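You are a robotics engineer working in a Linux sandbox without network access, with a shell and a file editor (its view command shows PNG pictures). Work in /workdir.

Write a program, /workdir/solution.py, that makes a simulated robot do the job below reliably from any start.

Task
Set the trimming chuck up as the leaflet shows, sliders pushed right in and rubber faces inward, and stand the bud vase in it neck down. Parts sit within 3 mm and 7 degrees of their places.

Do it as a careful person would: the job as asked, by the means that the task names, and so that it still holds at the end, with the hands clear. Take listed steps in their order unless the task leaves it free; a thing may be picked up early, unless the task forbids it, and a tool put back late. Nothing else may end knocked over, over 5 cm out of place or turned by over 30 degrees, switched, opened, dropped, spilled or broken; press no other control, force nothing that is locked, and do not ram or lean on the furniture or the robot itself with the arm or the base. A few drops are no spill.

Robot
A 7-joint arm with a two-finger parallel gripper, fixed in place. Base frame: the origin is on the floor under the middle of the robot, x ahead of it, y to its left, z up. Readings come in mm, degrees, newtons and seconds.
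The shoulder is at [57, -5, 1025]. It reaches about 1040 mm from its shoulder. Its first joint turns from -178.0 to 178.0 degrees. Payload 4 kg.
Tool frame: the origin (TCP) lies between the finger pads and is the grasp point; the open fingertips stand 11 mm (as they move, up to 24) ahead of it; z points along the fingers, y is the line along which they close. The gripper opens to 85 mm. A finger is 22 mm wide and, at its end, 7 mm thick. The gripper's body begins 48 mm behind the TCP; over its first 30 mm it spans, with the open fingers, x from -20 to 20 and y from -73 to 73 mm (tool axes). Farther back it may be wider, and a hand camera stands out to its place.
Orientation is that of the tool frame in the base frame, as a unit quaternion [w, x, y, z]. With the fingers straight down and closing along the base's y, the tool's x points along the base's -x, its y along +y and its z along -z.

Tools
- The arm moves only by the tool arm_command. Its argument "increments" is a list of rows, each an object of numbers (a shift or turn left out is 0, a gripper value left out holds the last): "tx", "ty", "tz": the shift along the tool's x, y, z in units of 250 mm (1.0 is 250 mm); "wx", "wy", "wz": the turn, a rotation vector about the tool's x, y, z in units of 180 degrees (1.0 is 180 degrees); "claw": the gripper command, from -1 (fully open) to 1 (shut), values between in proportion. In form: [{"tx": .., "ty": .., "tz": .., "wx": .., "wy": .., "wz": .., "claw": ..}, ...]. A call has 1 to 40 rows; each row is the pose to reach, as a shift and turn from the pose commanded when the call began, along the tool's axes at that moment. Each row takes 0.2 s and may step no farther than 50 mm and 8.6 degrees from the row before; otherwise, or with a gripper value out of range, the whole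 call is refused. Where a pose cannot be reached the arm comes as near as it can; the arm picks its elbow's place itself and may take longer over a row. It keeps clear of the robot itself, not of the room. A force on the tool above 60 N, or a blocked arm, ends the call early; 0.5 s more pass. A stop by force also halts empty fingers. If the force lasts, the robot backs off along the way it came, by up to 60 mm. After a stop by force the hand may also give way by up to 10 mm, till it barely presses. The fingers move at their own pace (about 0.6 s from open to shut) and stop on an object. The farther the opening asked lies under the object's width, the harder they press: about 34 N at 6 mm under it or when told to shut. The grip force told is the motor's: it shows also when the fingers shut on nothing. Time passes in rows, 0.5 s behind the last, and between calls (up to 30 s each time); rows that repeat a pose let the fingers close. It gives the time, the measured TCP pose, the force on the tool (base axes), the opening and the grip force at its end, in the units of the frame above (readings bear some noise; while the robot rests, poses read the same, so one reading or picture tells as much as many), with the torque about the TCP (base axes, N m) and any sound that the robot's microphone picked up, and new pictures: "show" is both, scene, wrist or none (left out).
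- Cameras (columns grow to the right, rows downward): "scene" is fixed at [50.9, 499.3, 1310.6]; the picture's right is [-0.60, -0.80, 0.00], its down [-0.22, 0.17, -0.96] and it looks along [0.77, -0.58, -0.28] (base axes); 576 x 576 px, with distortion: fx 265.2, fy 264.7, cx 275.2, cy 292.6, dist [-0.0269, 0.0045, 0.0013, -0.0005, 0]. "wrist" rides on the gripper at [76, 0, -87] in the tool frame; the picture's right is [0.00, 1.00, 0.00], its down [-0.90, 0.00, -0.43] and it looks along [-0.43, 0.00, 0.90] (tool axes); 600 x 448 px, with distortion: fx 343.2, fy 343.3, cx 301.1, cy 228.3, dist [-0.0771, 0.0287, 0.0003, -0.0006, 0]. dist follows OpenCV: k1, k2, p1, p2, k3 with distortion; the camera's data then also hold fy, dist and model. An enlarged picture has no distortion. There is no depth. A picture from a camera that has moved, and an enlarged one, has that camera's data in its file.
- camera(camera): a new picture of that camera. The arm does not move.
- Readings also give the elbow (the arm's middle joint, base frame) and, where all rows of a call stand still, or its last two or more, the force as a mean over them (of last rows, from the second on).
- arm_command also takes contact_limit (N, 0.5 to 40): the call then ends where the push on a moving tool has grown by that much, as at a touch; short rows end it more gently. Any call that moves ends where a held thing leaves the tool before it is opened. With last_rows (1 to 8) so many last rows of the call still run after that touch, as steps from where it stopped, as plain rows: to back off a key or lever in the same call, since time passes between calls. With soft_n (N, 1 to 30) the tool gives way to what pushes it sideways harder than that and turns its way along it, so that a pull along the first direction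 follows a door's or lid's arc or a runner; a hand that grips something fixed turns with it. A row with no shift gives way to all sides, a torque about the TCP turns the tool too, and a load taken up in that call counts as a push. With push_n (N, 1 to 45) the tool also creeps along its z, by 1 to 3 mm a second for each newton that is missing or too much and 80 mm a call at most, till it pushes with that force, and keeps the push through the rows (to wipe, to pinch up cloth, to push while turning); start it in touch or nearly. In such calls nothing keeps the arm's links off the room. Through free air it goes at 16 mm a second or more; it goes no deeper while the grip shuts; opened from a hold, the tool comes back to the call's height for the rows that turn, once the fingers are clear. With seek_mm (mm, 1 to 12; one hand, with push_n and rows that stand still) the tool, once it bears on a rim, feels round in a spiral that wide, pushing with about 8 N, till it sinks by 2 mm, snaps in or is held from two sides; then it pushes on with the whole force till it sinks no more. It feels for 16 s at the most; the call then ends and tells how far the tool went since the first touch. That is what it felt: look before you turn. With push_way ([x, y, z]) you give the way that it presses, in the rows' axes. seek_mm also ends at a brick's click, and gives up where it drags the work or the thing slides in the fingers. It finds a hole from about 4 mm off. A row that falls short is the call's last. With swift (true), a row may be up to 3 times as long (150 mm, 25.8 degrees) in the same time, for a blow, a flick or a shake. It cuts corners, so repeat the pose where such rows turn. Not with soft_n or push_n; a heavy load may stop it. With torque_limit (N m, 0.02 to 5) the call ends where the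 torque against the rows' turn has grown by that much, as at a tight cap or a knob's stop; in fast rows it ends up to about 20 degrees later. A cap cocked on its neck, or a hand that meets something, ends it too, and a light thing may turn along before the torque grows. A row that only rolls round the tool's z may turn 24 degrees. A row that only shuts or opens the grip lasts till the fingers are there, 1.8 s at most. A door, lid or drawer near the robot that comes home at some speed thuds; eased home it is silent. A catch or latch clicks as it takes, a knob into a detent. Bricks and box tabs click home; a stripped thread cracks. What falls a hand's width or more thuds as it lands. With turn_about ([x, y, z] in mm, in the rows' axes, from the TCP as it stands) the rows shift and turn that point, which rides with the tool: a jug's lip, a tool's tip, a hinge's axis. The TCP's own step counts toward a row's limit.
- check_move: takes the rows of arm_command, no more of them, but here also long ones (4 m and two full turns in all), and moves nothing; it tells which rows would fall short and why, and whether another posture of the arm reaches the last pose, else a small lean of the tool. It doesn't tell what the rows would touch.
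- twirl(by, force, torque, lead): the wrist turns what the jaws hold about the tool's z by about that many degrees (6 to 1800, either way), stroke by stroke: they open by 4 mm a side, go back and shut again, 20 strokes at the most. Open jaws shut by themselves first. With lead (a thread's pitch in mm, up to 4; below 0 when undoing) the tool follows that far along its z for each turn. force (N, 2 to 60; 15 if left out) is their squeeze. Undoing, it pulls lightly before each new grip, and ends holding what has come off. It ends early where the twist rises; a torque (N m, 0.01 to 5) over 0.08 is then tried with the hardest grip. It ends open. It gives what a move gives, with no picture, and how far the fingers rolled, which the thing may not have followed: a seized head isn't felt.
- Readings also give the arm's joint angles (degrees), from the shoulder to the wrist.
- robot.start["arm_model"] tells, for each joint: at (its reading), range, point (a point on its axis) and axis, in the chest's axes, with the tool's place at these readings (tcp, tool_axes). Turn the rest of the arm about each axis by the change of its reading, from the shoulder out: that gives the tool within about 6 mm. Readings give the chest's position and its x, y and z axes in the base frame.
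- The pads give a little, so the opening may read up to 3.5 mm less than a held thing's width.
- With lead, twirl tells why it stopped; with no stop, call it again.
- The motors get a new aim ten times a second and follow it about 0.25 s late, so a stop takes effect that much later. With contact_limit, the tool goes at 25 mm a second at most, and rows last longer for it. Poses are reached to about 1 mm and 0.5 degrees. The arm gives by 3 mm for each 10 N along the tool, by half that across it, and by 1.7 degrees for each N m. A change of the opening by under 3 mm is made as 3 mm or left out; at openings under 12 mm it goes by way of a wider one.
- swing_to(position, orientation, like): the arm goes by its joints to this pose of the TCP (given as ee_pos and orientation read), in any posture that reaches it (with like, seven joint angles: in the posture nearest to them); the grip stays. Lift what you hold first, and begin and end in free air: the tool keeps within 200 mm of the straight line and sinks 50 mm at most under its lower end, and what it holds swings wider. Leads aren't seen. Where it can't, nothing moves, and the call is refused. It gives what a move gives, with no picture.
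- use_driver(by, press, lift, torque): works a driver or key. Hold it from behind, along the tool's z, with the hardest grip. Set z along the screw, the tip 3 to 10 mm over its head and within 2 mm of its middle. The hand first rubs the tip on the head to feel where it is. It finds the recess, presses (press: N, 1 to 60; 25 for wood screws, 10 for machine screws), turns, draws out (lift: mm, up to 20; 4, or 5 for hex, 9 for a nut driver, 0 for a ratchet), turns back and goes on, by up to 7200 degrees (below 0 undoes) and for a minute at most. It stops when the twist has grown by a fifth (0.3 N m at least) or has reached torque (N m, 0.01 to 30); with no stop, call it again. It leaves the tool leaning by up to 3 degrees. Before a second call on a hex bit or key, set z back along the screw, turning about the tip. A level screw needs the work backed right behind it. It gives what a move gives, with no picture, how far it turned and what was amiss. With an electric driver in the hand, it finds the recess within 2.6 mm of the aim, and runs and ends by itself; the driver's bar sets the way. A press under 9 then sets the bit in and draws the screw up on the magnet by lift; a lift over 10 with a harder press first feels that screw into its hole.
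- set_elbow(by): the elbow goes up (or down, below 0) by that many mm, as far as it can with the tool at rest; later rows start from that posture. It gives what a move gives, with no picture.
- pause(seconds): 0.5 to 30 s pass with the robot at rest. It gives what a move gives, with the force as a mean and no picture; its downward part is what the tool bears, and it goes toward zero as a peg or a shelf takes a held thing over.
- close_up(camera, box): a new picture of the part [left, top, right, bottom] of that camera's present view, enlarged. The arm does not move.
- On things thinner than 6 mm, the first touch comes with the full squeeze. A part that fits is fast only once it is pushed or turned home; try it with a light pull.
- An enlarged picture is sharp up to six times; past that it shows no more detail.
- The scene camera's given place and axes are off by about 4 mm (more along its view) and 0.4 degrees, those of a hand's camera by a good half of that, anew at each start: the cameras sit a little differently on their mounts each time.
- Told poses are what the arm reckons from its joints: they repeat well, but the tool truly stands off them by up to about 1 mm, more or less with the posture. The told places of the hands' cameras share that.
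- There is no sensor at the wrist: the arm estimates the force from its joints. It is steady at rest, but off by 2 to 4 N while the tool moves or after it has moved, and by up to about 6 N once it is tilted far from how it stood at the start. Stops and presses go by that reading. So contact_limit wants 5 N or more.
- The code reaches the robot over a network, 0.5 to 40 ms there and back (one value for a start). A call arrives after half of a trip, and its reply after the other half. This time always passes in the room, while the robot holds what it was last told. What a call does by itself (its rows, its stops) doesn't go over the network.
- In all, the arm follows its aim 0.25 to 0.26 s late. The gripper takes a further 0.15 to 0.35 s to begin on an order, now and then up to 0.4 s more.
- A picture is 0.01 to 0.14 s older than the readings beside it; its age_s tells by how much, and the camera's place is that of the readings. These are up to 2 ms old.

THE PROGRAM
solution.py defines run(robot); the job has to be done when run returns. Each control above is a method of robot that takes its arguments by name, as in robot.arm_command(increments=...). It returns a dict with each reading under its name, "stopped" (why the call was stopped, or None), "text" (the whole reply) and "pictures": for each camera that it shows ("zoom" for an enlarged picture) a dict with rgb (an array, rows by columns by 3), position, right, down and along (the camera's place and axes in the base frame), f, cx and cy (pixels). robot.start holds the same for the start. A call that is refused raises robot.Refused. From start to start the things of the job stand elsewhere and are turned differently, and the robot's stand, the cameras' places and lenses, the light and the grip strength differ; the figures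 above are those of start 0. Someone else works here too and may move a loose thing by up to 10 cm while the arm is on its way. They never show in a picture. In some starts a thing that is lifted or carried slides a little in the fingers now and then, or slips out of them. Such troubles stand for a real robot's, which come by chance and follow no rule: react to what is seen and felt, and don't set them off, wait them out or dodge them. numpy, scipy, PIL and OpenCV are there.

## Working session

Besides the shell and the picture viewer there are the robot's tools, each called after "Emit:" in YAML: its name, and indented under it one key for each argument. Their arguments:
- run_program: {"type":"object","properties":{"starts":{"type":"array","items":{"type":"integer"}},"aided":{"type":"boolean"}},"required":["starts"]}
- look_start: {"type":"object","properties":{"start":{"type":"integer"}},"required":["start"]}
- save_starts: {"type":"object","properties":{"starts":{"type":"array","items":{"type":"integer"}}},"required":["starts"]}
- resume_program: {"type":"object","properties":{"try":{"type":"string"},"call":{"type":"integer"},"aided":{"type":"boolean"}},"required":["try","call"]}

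Start 0 reads:
clock: 0.0
ee_pos: [353.3, -257.9, 1038.4]
orientation: [0.0, 0.0, 1.0, -0.001]
ft_force: [0.0, 0.0, 0.0]
moment: [0.0, 0.0, 0.0]
finger_gap: 85.2
grasp_force: 0.1
joint angles: [-32.6, 12.0, 11.1, 94.5, -2.3, 73.7, -136.0]
elbow: [132.0, -52.1, 1435.9]
chest position: [-0.1, -0.3, 1024.7]
chest axes: [[1.0, 0.0, 0.0], [0.0, 1.0, 0.0], [0.0, 0.0, 1.0]]
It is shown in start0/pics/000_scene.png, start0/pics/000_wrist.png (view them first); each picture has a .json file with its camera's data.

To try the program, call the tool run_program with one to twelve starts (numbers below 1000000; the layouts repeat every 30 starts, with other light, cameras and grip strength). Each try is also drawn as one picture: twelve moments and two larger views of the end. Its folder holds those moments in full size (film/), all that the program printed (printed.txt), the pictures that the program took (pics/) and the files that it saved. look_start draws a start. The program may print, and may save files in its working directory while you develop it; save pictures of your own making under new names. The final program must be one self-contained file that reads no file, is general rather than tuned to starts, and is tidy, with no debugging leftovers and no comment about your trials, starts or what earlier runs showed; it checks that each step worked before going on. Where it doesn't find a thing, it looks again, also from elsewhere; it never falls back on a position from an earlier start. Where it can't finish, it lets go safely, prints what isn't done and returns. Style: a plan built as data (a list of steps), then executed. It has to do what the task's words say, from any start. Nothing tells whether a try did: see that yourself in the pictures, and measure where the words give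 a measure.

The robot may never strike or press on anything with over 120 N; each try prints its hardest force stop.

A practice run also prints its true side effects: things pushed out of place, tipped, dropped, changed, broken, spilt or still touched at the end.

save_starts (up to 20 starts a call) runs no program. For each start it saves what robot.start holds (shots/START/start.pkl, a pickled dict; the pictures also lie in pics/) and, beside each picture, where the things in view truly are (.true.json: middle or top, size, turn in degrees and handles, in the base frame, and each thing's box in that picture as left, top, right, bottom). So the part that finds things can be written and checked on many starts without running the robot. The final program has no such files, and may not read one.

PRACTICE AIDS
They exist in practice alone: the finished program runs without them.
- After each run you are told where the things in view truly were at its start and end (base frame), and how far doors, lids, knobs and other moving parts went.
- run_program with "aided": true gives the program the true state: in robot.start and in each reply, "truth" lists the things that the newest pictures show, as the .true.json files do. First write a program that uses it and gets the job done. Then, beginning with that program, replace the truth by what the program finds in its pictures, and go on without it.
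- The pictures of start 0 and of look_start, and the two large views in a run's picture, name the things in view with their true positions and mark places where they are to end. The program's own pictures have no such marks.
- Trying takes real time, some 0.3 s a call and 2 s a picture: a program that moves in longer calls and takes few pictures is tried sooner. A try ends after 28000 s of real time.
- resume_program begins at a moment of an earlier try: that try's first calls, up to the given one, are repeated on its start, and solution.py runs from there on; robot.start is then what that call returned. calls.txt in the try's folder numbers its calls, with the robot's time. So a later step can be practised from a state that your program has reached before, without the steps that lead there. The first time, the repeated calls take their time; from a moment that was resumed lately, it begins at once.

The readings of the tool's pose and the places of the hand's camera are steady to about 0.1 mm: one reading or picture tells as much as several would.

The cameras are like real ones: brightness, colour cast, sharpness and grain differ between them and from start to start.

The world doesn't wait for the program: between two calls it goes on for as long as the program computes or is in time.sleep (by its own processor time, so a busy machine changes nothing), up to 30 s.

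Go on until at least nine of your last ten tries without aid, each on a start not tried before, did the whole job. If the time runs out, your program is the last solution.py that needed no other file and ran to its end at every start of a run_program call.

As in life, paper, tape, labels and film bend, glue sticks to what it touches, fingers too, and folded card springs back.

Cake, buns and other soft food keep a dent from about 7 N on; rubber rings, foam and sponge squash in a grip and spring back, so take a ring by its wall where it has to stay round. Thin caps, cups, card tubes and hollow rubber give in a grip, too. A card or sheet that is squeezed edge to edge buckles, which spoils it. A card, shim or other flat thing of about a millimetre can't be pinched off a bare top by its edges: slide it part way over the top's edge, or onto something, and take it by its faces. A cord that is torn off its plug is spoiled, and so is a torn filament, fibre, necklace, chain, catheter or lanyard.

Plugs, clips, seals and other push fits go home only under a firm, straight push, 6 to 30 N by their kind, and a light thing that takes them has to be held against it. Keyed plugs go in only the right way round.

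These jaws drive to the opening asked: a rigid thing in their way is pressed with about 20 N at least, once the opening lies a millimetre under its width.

```bash
cd /workdir; ls -laR . | head -50; cat start0/pics/*.json; nproc; python3 -V; pip list 2>/dev/null | head -50
```

```text
.:
total 16
drwxr-xr-x  4 agent agent 4096 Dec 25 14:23 .
drwxr-xr-x 22 root  root  4096 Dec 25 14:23 ..
drwxr-xr-x  2 agent agent 4096 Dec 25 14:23 pics
drwxr-xr-x  3 agent agent 4096 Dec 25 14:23 start0

./pics:
total 8
drwxr-xr-x 2 agent agent 4096 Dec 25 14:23 .
drwxr-xr-x 4 agent agent 4096 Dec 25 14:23 ..

./start0:
total 12
drwxr-xr-x 3 agent agent 4096 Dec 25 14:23 .
drwxr-xr-x 4 agent agent 4096 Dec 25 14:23 ..
drwxr-xr-x 2 agent agent 4096 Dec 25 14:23 pics

./start0/pics:
total 868
drwxr-xr-x 2 agent agent   4096 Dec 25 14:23 .
drwxr-xr-x 3 agent agent   4096 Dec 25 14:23 ..
-rw-r--r-- 1 agent agent    274 Jan  1  1970 000_scene.json
-rw-r--r-- 1 agent agent 514734 Jan  1  1970 000_scene.png
-rw-r--r-- 1 agent agent    274 Jan  1  1970 000_wrist.json
-rw-r--r-- 1 agent agent 355172 Jan  1  1970 000_wrist.png
{"position": [50.9, 499.3, 1310.6], "right": [-0.6042, -0.7968, 0.0], "down": [-0.2202, 0.167, -0.9611], "along": [0.7658, -0.5807, -0.2763], "f": 265.2, "cx": 275.2, "cy": 292.6, "fy": 264.7, "dist": [-0.0269, 0.0045, 0.0013, -0.0005, 0], "model": "radial", "age_s": 0.059}{"position": [278.0, -257.8, 1125.1], "right": [0.0002, 1.0, -0.0023], "down": [0.9025, 0.0008, 0.4306], "along": [0.4306, -0.0022, -0.9025], "f": 343.2, "cx": 301.1, "cy": 228.3, "fy": 343.3, "dist": [-0.0771, 0.0287, 0.0003, -0.0006, 0], "model": "radial", "age_s": 0.043}2
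Python 3.13.15
```

View /workdir/start0/pics/000_scene.png

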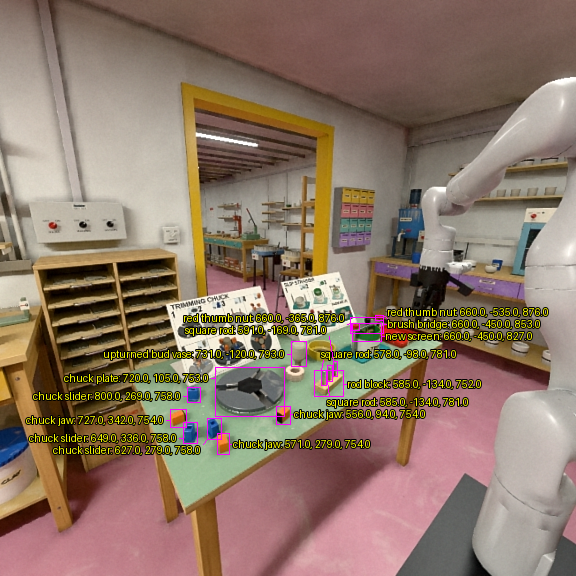

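View /workdir/start0/pics/000_wrist.png

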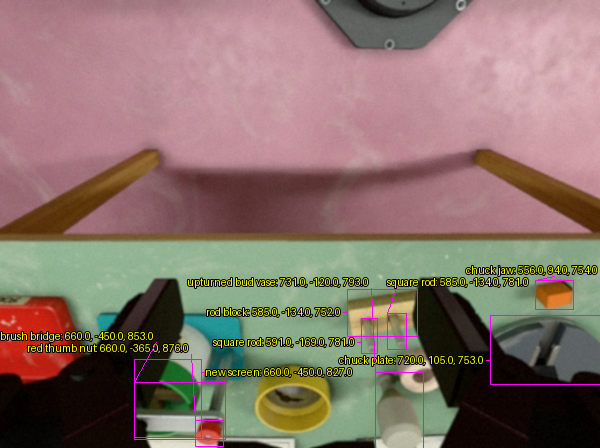

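Emit:
save_starts:
  starts: [0,1,2,3,4,5,6,7,8,9,10,11,12,13,14,15,16,17,18,19]

```text
shots/0: start.pkl, pics/000_scene.true.json, pics/000_wrist.true.json
shots/1: start.pkl, pics/000_scene.true.json, pics/000_wrist.true.json
shots/2: start.pkl, pics/000_scene.true.json, pics/000_wrist.true.json
shots/3: start.pkl, pics/000_scene.true.json, pics/000_wrist.true.json
shots/4: start.pkl, pics/000_scene.true.json, pics/000_wrist.true.json
shots/5: start.pkl, pics/000_scene.true.json, pics/000_wrist.true.json
shots/6: start.pkl, pics/000_scene.true.json, pics/000_wrist.true.json
shots/7: start.pkl, pics/000_scene.true.json, pics/000_wrist.true.json
shots/8: start.pkl, pics/000_scene.true.json, pics/000_wrist.true.json
shots/9: start.pkl, pics/000_scene.true.json, pics/000_wrist.true.json
shots/10: start.pkl, pics/000_scene.true.json, pics/000_wrist.true.json
shots/11: start.pkl, pics/000_scene.true.json, pics/000_wrist.true.json
shots/12: start.pkl, pics/000_scene.true.json, pics/000_wrist.true.json
shots/13: start.pkl, pics/000_scene.true.json, pics/000_wrist.true.json
shots/14: start.pkl, pics/000_scene.true.json, pics/000_wrist.true.json
shots/15: start.pkl, pics/000_scene.true.json, pics/000_wrist.true.json
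shots/16: start.pkl, pics/000_scene.true.json, pics/000_wrist.true.json
shots/17: start.pkl, pics/000_scene.true.json, pics/000_wrist.true.json
shots/18: start.pkl, pics/000_scene.true.json, pics/000_wrist.true.json
shots/19: start.pkl, pics/000_scene.true.json, pics/000_wrist.true.json
```

```bash
cd /workdir; python3 -c "
import numpy, scipy, cv2, PIL
print(numpy.__version__, scipy.__version__, cv2.__version__, PIL.__version__)"; free -g; python3 -c "import matplotlib; print(matplotlib.__version__)"; python3 -c "import skimage"; python3 -c "import numba"; which gcc
```

```text
2.3.5 1.16.1 4.12.0 12.3.0
               total        used        free      shared  buff/cache   available
Mem:               3           0           3           0           0           3
Swap:              0           0           0Traceback (most recent call last):
  File "<string>", line 1, in <module>
    import matplotlib; print(matplotlib.__version__)
    ^^^^^^^^^^^^^^^^^
ModuleNotFoundError: No module named 'matplotlib'
Traceback (most recent call last):
  File "<string>", line 1, in <module>
    import skimage
ModuleNotFoundError: No module named 'skimage'
Traceback (most recent call last):
  File "<string>", line 1, in <module>
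    import numba
ModuleNotFoundError: No module named 'numba'
which: no gcc in (/usr/local/sbin:/usr/local/bin:/usr/sbin:/usr/bin:/sbin:/bin)
```

```bash
cd /workdir; cat shots/0/pics/000_scene.true.json; echo; cat shots/0/pics/000_wrist.true.json; echo; python3 -c "
import pickle
s=pickle.load(open('shots/0/start.pkl','rb'))
for k,v in s.items():
    if k=='pictures':
        for c,p in v.items():
            print(c,{a:(b if a!='rgb' else b.shape) for a,b in p.items()})
    else: print(k,repr(v))
"
```

```text
{"time_s": 0.0, "things": [{"name": "chuck plate", "centre": [720.0, 105.0, 753.0], "size": [230.0, 230.0, 27.0], "yaw": -90.0, "tilt": 0, "foot_top_z": [740.0, 767.0], "box": [215, 367, 284, 416]}, {"name": "chuck slider", "centre": [649.0, 336.0, 758.0], "size": [32.0, 30.0, 36.0], "yaw": 144.0, "tilt": 0, "foot_top_z": [740.0, 776.0], "box": [183, 422, 197, 443]}, {"name": "square rod", "centre": [578.0, -98.0, 781.0], "size": [10.0, 10.0, 70.0], "yaw": -80.0, "tilt": 0, "foot_top_z": [746.0, 816.0], "box": [321, 370, 326, 385]}, {"name": "chuck jaw", "centre": [571.0, 279.0, 754.0], "size": [38.0, 22.0, 28.0], "yaw": 166.0, "tilt": 0, "foot_top_z": [740.0, 768.0], "box": [217, 433, 229, 454]}, {"name": "chuck slider", "centre": [627.0, 279.0, 758.0], "size": [32.0, 30.0, 36.0], "yaw": -1.0, "tilt": 0, "foot_top_z": [740.0, 776.0], "box": [207, 418, 221, 439]}, {"name": "square rod", "centre": [585.0, -134.0, 781.0], "size": [10.0, 10.0, 70.0], "yaw": -80.0, "tilt": 0, "foot_top_z": [746.0, 816.0], "box": [327, 365, 332, 381]}, {"name": "chuck jaw", "centre": [727.0, 342.0, 754.0], "size": [38.0, 22.0, 28.0], "yaw": 91.0, "tilt": 0, "foot_top_z": [740.0, 768.0], "box": [170, 409, 186, 427]}, {"name": "chuck slider", "centre": [800.0, 269.0, 758.0], "size": [32.0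, 30.0, 36.0], "yaw": 52.0, "tilt": 0, "foot_top_z": [740.0, 776.0], "box": [187, 387, 200, 402]}, {"name": "square rod", "centre": [591.0, -169.0, 781.0], "size": [10.0, 10.0, 70.0], "yaw": -80.0, "tilt": 0, "foot_top_z": [746.0, 816.0], "box": [333, 361, 337, 376]}, {"name": "chuck jaw", "centre": [556.0, 94.0, 754.0], "size": [38.0, 22.0, 28.0], "yaw": -78.0, "tilt": 0, "foot_top_z": [740.0, 768.0], "box": [276, 406, 290, 424]}, {"name": "upturned bud vase", "centre": [731.0, -120.0, 793.0], "size": [56.0, 56.0, 106.0], "yaw": -54.0, "tilt": 0, "foot_top_z": [740.0, 846.0], "box": [291, 341, 306, 366]}, {"name": "red thumb nut", "centre": [660.0, -365.0, 876.0], "size": [28.0, 28.0, 16.0], "yaw": -90.0, "tilt": 0, "foot_top_z": [868.0, 884.0], "box": [351, 323, 359, 330]}, {"name": "rod block", "centre": [585.0, -134.0, 752.0], "size": [115.0, 46.0, 24.0], "yaw": -80.0, "tilt": 0, "foot_top_z": [740.0, 764.0], "box": [314, 370, 343, 396]}, {"name": "brush bridge", "centre": [660.0, -450.0, 853.0], "size": [200.0, 88.0, 82.0], "yaw": -90.0, "tilt": 0, "foot_top_z": [812.0, 894.0], "box": [350, 317, 383, 333]}, {"name": "new screen", "centre": [660.0, -450.0, 827.0], "size": [115.0, 115.0, 40.0], "yaw": -90.0, "tilt": 0, "foot_top_z": [807.0, 847.0], "box": [352, 323, 381, 341]}, {"name": "red thumb nut", "centre": [660.0, -535.0, 876.0], "size": [28.0, 28.0, 16.0], "yaw": -90.0, "tilt": 0, "foot_top_z": [868.0, 884.0], "box": [375, 315, 383, 320]}]}
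{"time_s": 0.0, "things": [{"name": "chuck plate", "centre": [720.0, 105.0, 753.0], "size": [230.0, 230.0, 27.0], "yaw": -90.0, "tilt": 0, "foot_top_z": [740.0, 767.0], "box": [490, 315, 607, 384]}, {"name": "chuck slider", "centre": [649.0, 336.0, 758.0], "size": [32.0, 30.0, 36.0], "yaw": 144.0, "tilt": 0, "foot_top_z": [740.0, 776.0]}, {"name": "square rod", "centre": [578.0, -98.0, 781.0], "size": [10.0, 10.0, 70.0], "yaw": -80.0, "tilt": 0, "foot_top_z": [746.0, 816.0]}, {"name": "chuck jaw", "centre": [571.0, 279.0, 754.0], "size": [38.0, 22.0, 28.0], "yaw": 166.0, "tilt": 0, "foot_top_z": [740.0, 768.0]}, {"name": "chuck slider", "centre": [627.0, 279.0, 758.0], "size": [32.0, 30.0, 36.0], "yaw": -1.0, "tilt": 0, "foot_top_z": [740.0, 776.0]}, {"name": "square rod", "centre": [585.0, -134.0, 781.0], "size": [10.0, 10.0, 70.0], "yaw": -80.0, "tilt": 0, "foot_top_z": [746.0, 816.0], "box": [387, 313, 406, 349]}, {"name": "chuck jaw", "centre": [727.0, 342.0, 754.0], "size": [38.0, 22.0, 28.0], "yaw": 91.0, "tilt": 0, "foot_top_z": [740.0, 768.0]}, {"name": "chuck slider", "centre": [800.0, 269.0, 758.0], "size": [32.0, 30.0, 36.0], "yaw": 52.0, "tilt": 0, "foot_top_z": [740.0, 776.0]}, {"name": "square rod", "centre": [591.0, -169.0, 781.0], "size": [10.0, 10.0, 70.0], "yaw": -80.0, "tilt": 0, "foot_top_z": [746.0, 816.0], "box": [361, 318, 377, 353]}, {"name": "chuck jaw", "centre": [556.0, 94.0, 754.0], "size": [38.0, 22.0, 28.0], "yaw": -78.0, "tilt": 0, "foot_top_z": [740.0, 768.0], "box": [535, 280, 573, 309]}, {"name": "upturned bud vase", "centre": [731.0, -120.0, 793.0], "size": [56.0, 56.0, 106.0], "yaw": -54.0, "tilt": 0, "foot_top_z": [740.0, 846.0], "box": [375, 372, 423, 452]}, {"name": "red thumb nut", "centre": [660.0, -365.0, 876.0], "size": [28.0, 28.0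, 16.0], "yaw": -90.0, "tilt": 0, "foot_top_z": [868.0, 884.0], "box": [195, 420, 223, 446]}, {"name": "rod block", "centre": [585.0, -134.0, 752.0], "size": [115.0, 46.0, 24.0], "yaw": -80.0, "tilt": 0, "foot_top_z": [740.0, 764.0], "box": [347, 289, 417, 336]}, {"name": "brush bridge", "centre": [660.0, -450.0, 853.0], "size": [200.0, 88.0, 82.0], "yaw": -90.0, "tilt": 0, "foot_top_z": [812.0, 894.0], "box": [134, 382, 225, 439]}, {"name": "new screen", "centre": [660.0, -450.0, 827.0], "size": [115.0, 115.0, 40.0], "yaw": -90.0, "tilt": 0, "foot_top_z": [807.0, 847.0], "box": [134, 359, 201, 437]}, {"name": "red thumb nut", "centre": [660.0, -535.0, 876.0], "size": [28.0, 28.0, 16.0], "yaw": -90.0, "tilt": 0, "foot_top_z": [868.0, 884.0]}]}
stopped None
text 'clock: 0.0\nee_pos: [353.3, -257.9, 1038.4]\norientation: [0.0, 0.0, 1.0, -0.001]\nft_force: [0.0, 0.0, 0.0]\nmoment: [0.0, 0.0, 0.0]\nfinger_gap: 85.2\ngrasp_force: 0.1\njoint angles: [-32.6, 12.0, 11.1, 94.5, -2.3, 73.7, -136.0]\nelbow: [132.0, -52.1, 1435.9]\nchest position: [-0.1, -0.3, 1024.7]\nchest axes: [[1.0, 0.0, 0.0], [0.0, 1.0, 0.0], [0.0, 0.0, 1.0]]'
clock 0.0
ee_pos [353.3, -257.9, 1038.4]
orientation [0.0, 0.0, 1.0, -0.001]
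ft_force [0.0, 0.0, 0.0]
moment [0.0, 0.0, 0.0]
finger_gap 85.2
grasp_force 0.1
joint angles [-32.6, 12.0, 11.1, 94.5, -2.3, 73.7, -136.0]
elbow [132.0, -52.1, 1435.9]
chest position [-0.1, -0.3, 1024.7]
chest axes [[1.0, 0.0, 0.0], [0.0, 1.0, 0.0], [0.0, 0.0, 1.0]]
scene {'position': array([  50.9,  499.3, 1310.6]), 'right': array([-0.6042, -0.7968,  0.    ]), 'down': array([-0.2202,  0.167 , -0.9611]), 'along': array([ 0.7658, -0.5807, -0.2763]), 'f': 265.2, 'cx': 275.2, 'cy': 292.6, 'fy': 264.7, 'dist': array([-0.0269,  0.0045,  0.0013, -0.0005,  0.    ]), 'model': 'radial', 'age_s': 0.059, 'rgb': (576, 576, 3)}
wrist {'position': array([ 278. , -257.8, 1125.1]), 'right': array([ 2.0e-04,  1.0e+00, -2.3e-03]), 'down': array([9.025e-01, 8.000e-04, 4.306e-01]), 'along': array([ 0.4306, -0.0022, -0.9025]), 'f': 343.2, 'cx': 301.1, 'cy': 228.3, 'fy': 343.3, 'dist': array([-0.0771,  0.0287,  0.0003, -0.0006,  0.    ]), 'model': 'radial', 'age_s': 0.043, 'rgb': (448, 600, 3)}
arm_model {'at': [-32.62, 12.01, 11.05, 94.5, -2.32, 73.66, -135.95], 'range': [[-175.0, 175.0], [-126.0, 126.0], [-175.0, 175.0], [2.0, 145.0], [-175.0, 175.0], [-117.0, 117.0], [-175.0, 175.0]], 'point': [[60.0, 0.0, -128.4], [57.1, -4.5, 0.0], [90.5, -33.5, 205.8], [131.8, -52.5, 411.3], [279.8, -187.1, 352.6], [353.0, -257.7, 322.9], [353.1, -257.8, 155.4]], 'axis': [[0.0, 0.0, 1.0], [0.5391, 0.8423, 0.0], [-0.1753, 0.1122, -0.9781], [0.687, 0.7256, -0.0399], [-0.6893, 0.668, 0.2804], [0.6957, 0.7183, -0.001], [0.0001, 0.0014, 1.0]], 'slides': [False, False, False, False, False, False, False], 'tcp': [353.1, -258.0, 13.4], 'tool_axes': [[-1.0, 0.0006, 0.0], [0.0006, 1.0, -0.0013], [-0.0001, -0.0014, -1.0]]}
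```

Emit:
save_starts:
  starts: [20,21,22,23,24,25,26,27,28,29]

```text
shots/20: start.pkl, pics/000_scene.true.json, pics/000_wrist.true.json
shots/21: start.pkl, pics/000_scene.true.json, pics/000_wrist.true.json
shots/22: start.pkl, pics/000_scene.true.json, pics/000_wrist.true.json
shots/23: start.pkl, pics/000_scene.true.json, pics/000_wrist.true.json
shots/24: start.pkl, pics/000_scene.true.json, pics/000_wrist.true.json
shots/25: start.pkl, pics/000_scene.true.json, pics/000_wrist.true.json
shots/26: start.pkl, pics/000_scene.true.json, pics/000_wrist.true.json
shots/27: start.pkl, pics/000_scene.true.json, pics/000_wrist.true.json
shots/28: start.pkl, pics/000_scene.true.json, pics/000_wrist.true.json
shots/29: start.pkl, pics/000_scene.true.json, pics/000_wrist.true.json
```

```bash
cd /workdir; python3 -c "
import pickle,json
for i in range(30):
    s=pickle.load(open(f'shots/{i}/start.pkl','rb'))
    t=json.load(open(f'shots/{i}/pics/000_scene.true.json'))['things']
    print('==',i,s['ee_pos'],s['orientation'],s['joint angles'],s['chest position'],s['pictures']['scene']['position'],s['pictures']['scene']['along'])
    for o in sorted(t,key=lambda o:o['name']):
        if o['name'] in('red thumb nut','brush bridge','new screen'): continue
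        print('   ',o['name'],o['centre'],o['size'],o['yaw'],o['tilt'],o['foot_top_z'])
" > truth.txt; head -150 truth.txt; grep -v '==' truth.txt | sed 's/\[.*//' | sort | uniq -c
```

```text
== 0 [353.3, -257.9, 1038.4] [0.0, 0.0, 1.0, -0.001] [-32.6, 12.0, 11.1, 94.5, -2.3, 73.7, -136.0] [-0.1, -0.3, 1024.7] [  50.9  499.3 1310.6] [ 0.7658 -0.5807 -0.2763]
    chuck jaw [571.0, 279.0, 754.0] [38.0, 22.0, 28.0] 166.0 0 [740.0, 768.0]
    chuck jaw [727.0, 342.0, 754.0] [38.0, 22.0, 28.0] 91.0 0 [740.0, 768.0]
    chuck jaw [556.0, 94.0, 754.0] [38.0, 22.0, 28.0] -78.0 0 [740.0, 768.0]
    chuck plate [720.0, 105.0, 753.0] [230.0, 230.0, 27.0] -90.0 0 [740.0, 767.0]
    chuck slider [649.0, 336.0, 758.0] [32.0, 30.0, 36.0] 144.0 0 [740.0, 776.0]
    chuck slider [627.0, 279.0, 758.0] [32.0, 30.0, 36.0] -1.0 0 [740.0, 776.0]
    chuck slider [800.0, 269.0, 758.0] [32.0, 30.0, 36.0] 52.0 0 [740.0, 776.0]
    rod block [585.0, -134.0, 752.0] [115.0, 46.0, 24.0] -80.0 0 [740.0, 764.0]
    square rod [578.0, -98.0, 781.0] [10.0, 10.0, 70.0] -80.0 0 [746.0, 816.0]
    square rod [585.0, -134.0, 781.0] [10.0, 10.0, 70.0] -80.0 0 [746.0, 816.0]
    square rod [591.0, -169.0, 781.0] [10.0, 10.0, 70.0] -80.0 0 [746.0, 816.0]
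    upturned bud vase [731.0, -120.0, 793.0] [56.0, 56.0, 106.0] -54.0 0 [740.0, 846.0]
== 1 [511.8, 19.2, 1003.1] [0.0, 0.0, 1.0, 0.0] [-32.4, 32.3, -57.0, 86.2, 27.5, 76.4, 153.0] [-0.2, 0.2, 1024.8] [  50.8 -499.4 1310.3] [ 0.6916  0.4369 -0.5752]
    bisque collar [595.0, -140.0, 755.0] [68.0, 68.0, 30.0] -90.0 0 [740.0, 770.0]
    chuck jaw [421.0, 285.0, 754.0] [38.0, 22.0, 28.0] -131.0 0 [740.0, 768.0]
    chuck jaw [547.0, 267.0, 754.0] [38.0, 22.0, 28.0] 105.0 0 [740.0, 768.0]
    chuck jaw [720.0, 322.0, 754.0] [38.0, 22.0, 28.0] -56.0 0 [740.0, 768.0]
    chuck plate [534.0, 78.0, 753.0] [230.0, 230.0, 27.0] -87.0 0 [740.0, 767.0]
    chuck slider [489.0, 317.0, 758.0] [32.0, 30.0, 36.0] -157.0 0 [740.0, 776.0]
    chuck slider [620.0, 257.0, 758.0] [32.0, 30.0, 36.0] -144.0 0 [740.0, 776.0]
    chuck slider [680.0, 236.0, 758.0] [32.0, 30.0, 36.0] 175.0 0 [740.0, 776.0]
    leaflet [825.0, 55.0, 873.0] [420.0, 193.0, 265.0] -90.0 0 [740.0, 1005.0]
    rod block [476.0, -181.0, 752.0] [115.0, 46.0, 24.0] -118.0 0 [740.0, 764.0]
    square rod [493.0, -149.0, 781.0] [10.0, 10.0, 70.0] -118.0 0 [746.0, 816.0]
    square rod [476.0, -181.0, 781.0] [10.0, 10.0, 70.0] -118.0 0 [746.0, 816.0]
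    square rod [459.0, -212.0, 781.0] [10.0, 10.0, 70.0] -118.0 0 [746.0, 816.0]
    torn screen [600.0, -320.0, 760.0] [115.0, 115.0, 40.0] -90.0 0 [740.0, 780.0]
    upturned bud vase [675.0, -153.0, 793.0] [56.0, 56.0, 106.0] 56.0 0 [740.0, 846.0]
== 2 [472.6, 199.0, 1030.9] [0.0, -0.001, 1.0, 0.0] [-0.4, 26.6, -40.8, 81.7, 17.4, 78.1, 139.1] [-0.0, -0.3, 1024.7] [  50.8  649.2 1310.4] [ 0.5861 -0.6379 -0.4996]
    bisque collar [643.0, -53.0, 755.0] [68.0, 68.0, 30.0] -65.0 0 [740.0, 770.0]
    chuck jaw [601.0, 376.0, 754.0] [38.0, 22.0, 28.0] 163.0 0 [740.0, 768.0]
    chuck jaw [477.0, 415.0, 754.0] [38.0, 22.0, 28.0] -173.0 0 [740.0, 768.0]
    chuck jaw [747.0, 331.0, 754.0] [38.0, 22.0, 28.0] -32.0 0 [740.0, 768.0]
    chuck plate [676.0, 156.0, 753.0] [230.0, 230.0, 27.0] -89.0 0 [740.0, 767.0]
    chuck slider [700.0, 417.0, 758.0] [32.0, 30.0, 36.0] 10.0 0 [740.0, 776.0]
    chuck slider [666.0, 309.0, 758.0] [32.0, 30.0, 36.0] -93.0 0 [740.0, 776.0]
    chuck slider [782.0, 389.0, 758.0] [32.0, 30.0, 36.0] 28.0 0 [740.0, 776.0]
    rod block [503.0, -42.0, 752.0] [115.0, 46.0, 24.0] -119.0 0 [740.0, 764.0]
    square rod [520.0, -10.0, 781.0] [10.0, 10.0, 70.0] -119.0 0 [746.0, 816.0]
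    square rod [503.0, -42.0, 781.0] [10.0, 10.0, 70.0] -119.0 0 [746.0, 816.0]
    square rod [485.0, -73.0, 781.0] [10.0, 10.0, 70.0] -119.0 0 [746.0, 816.0]
    upturned bud vase [699.0, -70.0, 793.0] [56.0, 56.0, 106.0] 68.0 0 [740.0, 846.0]
== 3 [390.7, 242.5, 997.4] [0.0, -0.001, 1.0, 0.0] [20.7, 18.0, -20.4, 95.5, 6.6, 67.7, 137.3] [0.0, -0.1, 1024.8] [  50.4 -649.  1470.4] [ 0.3452  0.7795 -0.5228]
    chuck jaw [429.0, 232.0, 754.0] [38.0, 22.0, 28.0] 18.0 0 [740.0, 768.0]
    chuck jaw [479.0, 360.0, 754.0] [38.0, 22.0, 28.0] -127.0 0 [740.0, 768.0]
    chuck jaw [719.0, 350.0, 754.0] [38.0, 22.0, 28.0] 35.0 0 [740.0, 768.0]
    chuck plate [620.0, 155.0, 753.0] [230.0, 230.0, 27.0] -90.0 0 [740.0, 767.0]
    chuck slider [572.0, 392.0, 758.0] [32.0, 30.0, 36.0] -143.0 0 [740.0, 776.0]
    chuck slider [548.0, 319.0, 758.0] [32.0, 30.0, 36.0] 55.0 0 [740.0, 776.0]
    chuck slider [638.0, 326.0, 758.0] [32.0, 30.0, 36.0] 32.0 0 [740.0, 776.0]
    rod block [479.0, -72.0, 752.0] [115.0, 46.0, 24.0] -103.0 0 [740.0, 764.0]
    square rod [487.0, -37.0, 781.0] [10.0, 10.0, 70.0] -103.0 0 [746.0, 816.0]
    square rod [479.0, -72.0, 781.0] [10.0, 10.0, 70.0] -103.0 0 [746.0, 816.0]
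    square rod [471.0, -107.0, 781.0] [10.0, 10.0, 70.0] -103.0 0 [746.0, 816.0]
    upturned bud vase [769.0, -79.0, 793.0] [56.0, 56.0, 106.0] -8.0 0 [740.0, 846.0]
== 4 [429.3, -125.9, 1076.4] [0.0, 0.0, 1.0, 0.001] [12.4, 12.1, 39.8, 89.5, -7.9, 81.1, -152.1] [-0.0, -0.0, 1024.9] [ 220.4 -649.2 1310.1] [ 0.3135  0.6554 -0.6871]
    bisque collar [645.0, -40.0, 755.0] [68.0, 68.0, 30.0] -90.0 0 [740.0, 770.0]
    chuck jaw [418.0, 163.0, 754.0] [38.0, 22.0, 28.0] -56.0 0 [740.0, 768.0]
    chuck jaw [471.0, 333.0, 754.0] [38.0, 22.0, 28.0] -147.0 0 [740.0, 768.0]
    chuck jaw [551.0, 328.0, 754.0] [38.0, 22.0, 28.0] -114.0 0 [740.0, 768.0]
    chuck plate [637.0, 164.0, 753.0] [230.0, 230.0, 27.0] -94.0 0 [740.0, 767.0]
    chuck slider [448.0, 389.0, 758.0] [32.0, 30.0, 36.0] 65.0 0 [740.0, 776.0]
    chuck slider [687.0, 336.0, 758.0] [32.0, 30.0, 36.0] 142.0 0 [740.0, 776.0]
    chuck slider [619.0, 372.0, 758.0] [32.0, 30.0, 36.0] 156.0 0 [740.0, 776.0]
    rod block [457.0, -32.0, 752.0] [115.0, 46.0, 24.0] -98.0 0 [740.0, 764.0]
    square rod [462.0, 4.0, 781.0] [10.0, 10.0, 70.0] -98.0 0 [746.0, 816.0]
    square rod [457.0, -32.0, 781.0] [10.0, 10.0, 70.0] -98.0 0 [746.0, 816.0]
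    square rod [452.0, -67.0, 781.0] [10.0, 10.0, 70.0] -98.0 0 [746.0, 816.0]
    upturned bud vase [586.0, -32.0, 793.0] [56.0, 56.0, 106.0] -145.0 0 [740.0, 846.0]
== 5 [318.7, -331.1, 1003.3] [0.001, -0.001, 1.0, 0.0] [-52.0, 17.6, 0.4, 93.6, -0.2, 68.9, -127.5] [0.0, -0.0, 1024.9] [ 400.3  649.  1310.3] [ 0.2497 -0.7786 -0.5757]
    chuck jaw [483.0, 93.0, 754.0] [38.0, 22.0, 28.0] -111.0 0 [740.0, 768.0]
    chuck jaw [504.0, -23.0, 754.0] [38.0, 22.0, 28.0] -15.0 0 [740.0, 768.0]
    chuck jaw [714.0, 192.0, 754.0] [38.0, 22.0, 28.0] 129.0 0 [740.0, 768.0]
    chuck plate [662.0, 4.0, 753.0] [230.0, 230.0, 27.0] -93.0 0 [740.0, 767.0]
    chuck slider [556.0, 252.0, 758.0] [32.0, 30.0, 36.0] 106.0 0 [740.0, 776.0]
    chuck slider [535.0, 179.0, 758.0] [32.0, 30.0, 36.0] 0.0 0 [740.0, 776.0]
    chuck slider [621.0, 165.0, 758.0] [32.0, 30.0, 36.0] -34.0 0 [740.0, 776.0]
    rod block [502.0, -195.0, 752.0] [115.0, 46.0, 24.0] -87.0 0 [740.0, 764.0]
    square rod [500.0, -159.0, 781.0] [10.0, 10.0, 70.0] -87.0 0 [746.0, 816.0]
    square rod [502.0, -195.0, 781.0] [10.0, 10.0, 70.0] -87.0 0 [746.0, 816.0]
    square rod [504.0, -231.0, 781.0] [10.0, 10.0, 70.0] -87.0 0 [746.0, 816.0]
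    strainer stand [610.0, -550.0, 811.0] [210.0, 130.0, 142.0] -90.0 0 [740.0, 882.0]
    upturned bud vase [665.0, -248.0, 793.0] [56.0, 56.0, 106.0] -140.0 0 [740.0, 846.0]
== 6 [388.9, 267.0, 1073.1] [-0.001, 0.0, 1.0, 0.0] [27.3, 16.5, -15.9, 82.6, 4.4, 81.5, 136.8] [-0.0, -0.1, 1025.0] [  50.3 -649.  1310.4] [ 0.2831  0.8331 -0.4751]
    chuck jaw [588.0, 284.0, 754.0] [38.0, 22.0, 28.0] 11.0 0 [740.0, 768.0]
    chuck jaw [688.0, 258.0, 754.0] [38.0, 22.0, 28.0] -4.0 0 [740.0, 768.0]
    chuck jaw [684.0, 336.0, 754.0] [38.0, 22.0, 28.0] -68.0 0 [740.0, 768.0]
    chuck plate [570.0, 55.0, 753.0] [230.0, 230.0, 27.0] -90.0 0 [740.0, 767.0]
    chuck slider [362.0, 247.0, 758.0] [32.0, 30.0, 36.0] -154.0 0 [740.0, 776.0]
    chuck slider [390.0, 115.0, 758.0] [32.0, 30.0, 36.0] -18.0 0 [740.0, 776.0]
    chuck slider [557.0, 213.0, 758.0] [32.0, 30.0, 36.0] 1.0 0 [740.0, 776.0]
    square rod [500.0, -119.0, 781.0] [10.0, 10.0, 70.0] -113.0 0 [746.0, 816.0]
    square rod [486.0, -152.0, 781.0] [10.0, 10.0, 70.0] -113.0 0 [746.0, 816.0]
    square rod [472.0, -185.0, 781.0] [10.0, 10.0, 70.0] -113.0 0 [746.0, 816.0]
    upturned bud vase [709.0, -163.0, 793.0] [56.0, 56.0, 106.0] -95.0 0 [740.0, 846.0]
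== 7 [249.3, 355.6, 1004.0] [0.0, 0.0, 1.0, 0.0] [61.8, 15.3, 0.1, 96.5, 0.0, 68.2, 118.2] [-0.0, -0.1, 1024.8] [ 399.8  499.4 1309.8] [-0.0958 -0.4162 -0.9042]
    chuck jaw [417.0, 444.0, 754.0] [38.0, 22.0, 28.0] 145.0 0 [740.0, 768.0]
    chuck jaw [488.0, 410.0, 754.0] [38.0, 22.0, 28.0] 111.0 0 [740.0, 768.0]
    chuck jaw [634.0, 398.0, 754.0] [38.0, 22.0, 28.0] 11.0 0 [740.0, 768.0]
    chuck plate [586.0, 211.0, 753.0] [230.0, 230.0, 27.0] -178.0 0 [740.0, 767.0]
    chuck slider [366.0, 378.0, 758.0] [32.0, 30.0, 36.0] 96.0 0 [740.0, 776.0]
    chuck slider [587.0, 455.0, 758.0] [32.0, 30.0, 36.0] 104.0 0 [740.0, 776.0]
    chuck slider [572.0, 381.0, 758.0] [32.0, 30.0, 36.0] -22.0 0 [740.0, 776.0]
    square rod [478.0, 43.0, 781.0] [10.0, 10.0, 70.0] -101.0 0 [746.0, 816.0]
    square rod [471.0, 8.0, 781.0] [10.0, 10.0, 70.0] -101.0 0 [746.0, 816.0]
    square rod [465.0, -27.0, 781.0] [10.0, 10.0, 70.0] -101.0 0 [746.0, 816.0]
    upturned bud vase [597.0, 12.0, 799.0] [56.0, 56.0, 106.0] -118.0 0 [746.0, 852.0]
== 8 [458.1, 26.9, 1027.0] [0.001, 0.0, 1.0, 0.0] [130.4, -45.1, 82.6, 95.9, 44.7, 91.0, 130.1] [-0.1, 0.1, 1024.7] [  50.9  499.4 1310.3] [ 0.7511 -0.4345 -0.4971]
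    bisque collar [695.0, -40.0, 755.0] [68.0, 68.0, 30.0] -90.0 0 [740.0, 770.0]
    chuck jaw [561.0, 380.0, 754.0] [38.0, 22.0, 28.0] -42.0 0 [740.0, 768.0]
    chuck jaw [749.0, 317.0, 754.0] [38.0, 22.0, 28.0] -167.0 0 [740.0, 768.0]
    chuck jaw [762.0, 415.0, 754.0] [38.0, 22.0, 28.0] 99.0 0 [740.0, 768.0]
    chuck plate [670.0, 155.0, 753.0] [230.0, 230.0, 27.0] -90.0 0 [740.0, 767.0]
    chuck slider [482.0, 321.0, 758.0] [32.0, 30.0, 36.0] 177.0 0 [740.0, 776.0]
    chuck slider [598.0, 308.0, 758.0] [32.0, 30.0, 36.0] -6.0 0 [740.0, 776.0]
    chuck slider [668.0, 338.0, 758.0] [32.0, 30.0, 36.0] -98.0 0 [740.0, 776.0]
    rod block [562.0, -70.0, 752.0] [115.0, 46.0, 24.0] -79.0 0 [740.0, 764.0]
    square rod [555.0, -35.0, 781.0] [10.0, 10.0, 70.0] -79.0 0 [746.0, 816.0]
    square rod [562.0, -70.0, 781.0] [10.0, 10.0, 70.0] -79.0 0 [746.0, 816.0]
    square rod [569.0, -105.0, 781.0] [10.0, 10.0, 70.0] -79.0 0 [746.0, 816.0]
    torn screen [700.0, -220.0, 760.0] [115.0, 115.0, 40.0] -90.0 0 [740.0, 780.0]
    upturned bud vase [736.0, -94.0, 793.0] [56.0, 56.0, 106.0] -75.0 0 [740.0, 846.0]
== 9 [508.7, -191.6, 1037.1] [0.0, 0.0, 1.0, 0.0] [-1.7, 27.2, 35.4, 76.6, -15.6, 81.0, -143.5] [0.1, -0.0, 1024.8] [  50.7  649.3 1470.2] [ 0.5334 -0.5391 -0.6518]
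    chuck jaw [747.0, 288.0, 754.0] [38.0, 22.0, 28.0] 131.0 0 [740.0, 768.0]
    chuck jaw [482.0, 134.0, 754.0] [38.0, 22.0, 28.0] 105.0 0 [740.0, 768.0]
    chuck jaw [725.0, 384.0, 754.0] [38.0, 22.0, 28.0] 89.0 0 [740.0, 768.0]
    chuck plate [670.0, 105.0, 753.0] [230.0, 230.0, 27.0] -90.0 0 [740.0, 767.0]
    chuck slider [614.0, 362.0, 758.0] [32.0, 30.0, 36.0] 31.0 0 [740.0, 776.0]
    chuck slider [588.0, 258.0, 758.0] [32.0, 30.0, 36.0] -111.0 0 [740.0, 776.0]
    chuck slider [671.0, 286.0, 758.0] [32.0, 30.0, 36.0] 6.0 0 [740.0, 776.0]
    rod block [533.0, -94.0, 752.0] [115.0, 46.0, 24.0] -74.0 0 [740.0, 764.0]
    square rod [523.0, -59.0, 781.0] [10.0, 10.0, 70.0] -74.0 0 [746.0, 816.0]
    square rod [533.0, -93.0, 781.0] [10.0, 10.0, 70.0] -74.0 0 [746.0, 816.0]
    square rod [543.0, -128.0, 781.0] [10.0, 10.0, 70.0] -74.0 0 [746.0, 816.0]
    torn screen [700.0, -270.0, 760.0] [115.0, 115.0, 40.0] -90.0 0 [740.0, 780.0]
    upturned bud vase [776.0, -65.0, 793.0] [56.0, 56.0, 106.0] 177.0 0 [740.0, 846.0]
== 10 [442.2, 52.9, 1060.2] [0.002, 0.001, 1.0, -0.001] [-40.1, 23.1, -68.8, 90.4, 21.9, 81.4, 149.4] [-0.1, 0.0, 1024.8] [ 220.7  649.1 1470.5] [ 0.5509 -0.7337 -0.3977]
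    chuck jaw [480.0, 13.0, 754.0] [38.0, 22.0, 28.0] 81.0 0 [740.0, 768.0]
    chuck jaw [561.0, 248.0, 754.0] [38.0, 22.0, 28.0] -84.0 0 [740.0, 768.0]
    chuck jaw [765.0, 268.0, 754.0] [38.0, 22.0, 28.0] 111.0 0 [740.0, 768.0]
    chuck plate [691.0, 9.0, 753.0] [230.0, 230.0, 27.0] -87.0 0 [740.0, 767.0]
    chuck slider [500.0, 130.0, 758.0] [32.0, 30.0, 36.0] -119.0 0 [740.0, 776.0]
    chuck slider [613.0, 206.0, 758.0] [32.0, 30.0, 36.0] -28.0 0 [740.0, 776.0]
    chuck slider [700.0, 168.0, 758.0] [32.0, 30.0, 36.0] 49.0 0 [740.0, 776.0]
    rod block [512.0, -87.0, 752.0] [115.0, 46.0, 24.0] -84.0 0 [740.0, 764.0]
    square rod [508.0, -51.0, 781.0] [10.0, 10.0, 70.0] -84.0 0 [746.0, 816.0]
    square rod [512.0, -87.0, 781.0] [10.0, 10.0, 70.0] -84.0 0 [746.0, 816.0]
    square rod [516.0, -123.0, 781.0] [10.0, 10.0, 70.0] -84.0 0 [746.0, 816.0]
    upturned bud vase [694.0, -183.0, 793.0] [56.0, 56.0, 106.0] -96.0 0 [740.0, 846.0]
     12     bisque collar 
     90     chuck jaw 
     30     chuck plate 
     90     chuck slider 
      3     leaflet 
     20     rod block 
     90     square rod 
      3     strainer stand 
      7     torn screen 
     30     upturned bud vase 
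```

```bash
cd /workdir; python3 -c "
import pickle,json,numpy as np
from PIL import Image
for g in range(2):
  ims=[]
  for i in range(g*6,g*6+6):
    s=pickle.load(open(f'shots/{i}/start.pkl','rb'))
    ims.append(s['pictures']['scene']['rgb'])
  im=np.vstack([np.hstack(ims[:3]),np.hstack(ims[3:])])
  Image.fromarray(im).save(f'pics/m{g}.png')
"
```

```text
(no output)
```

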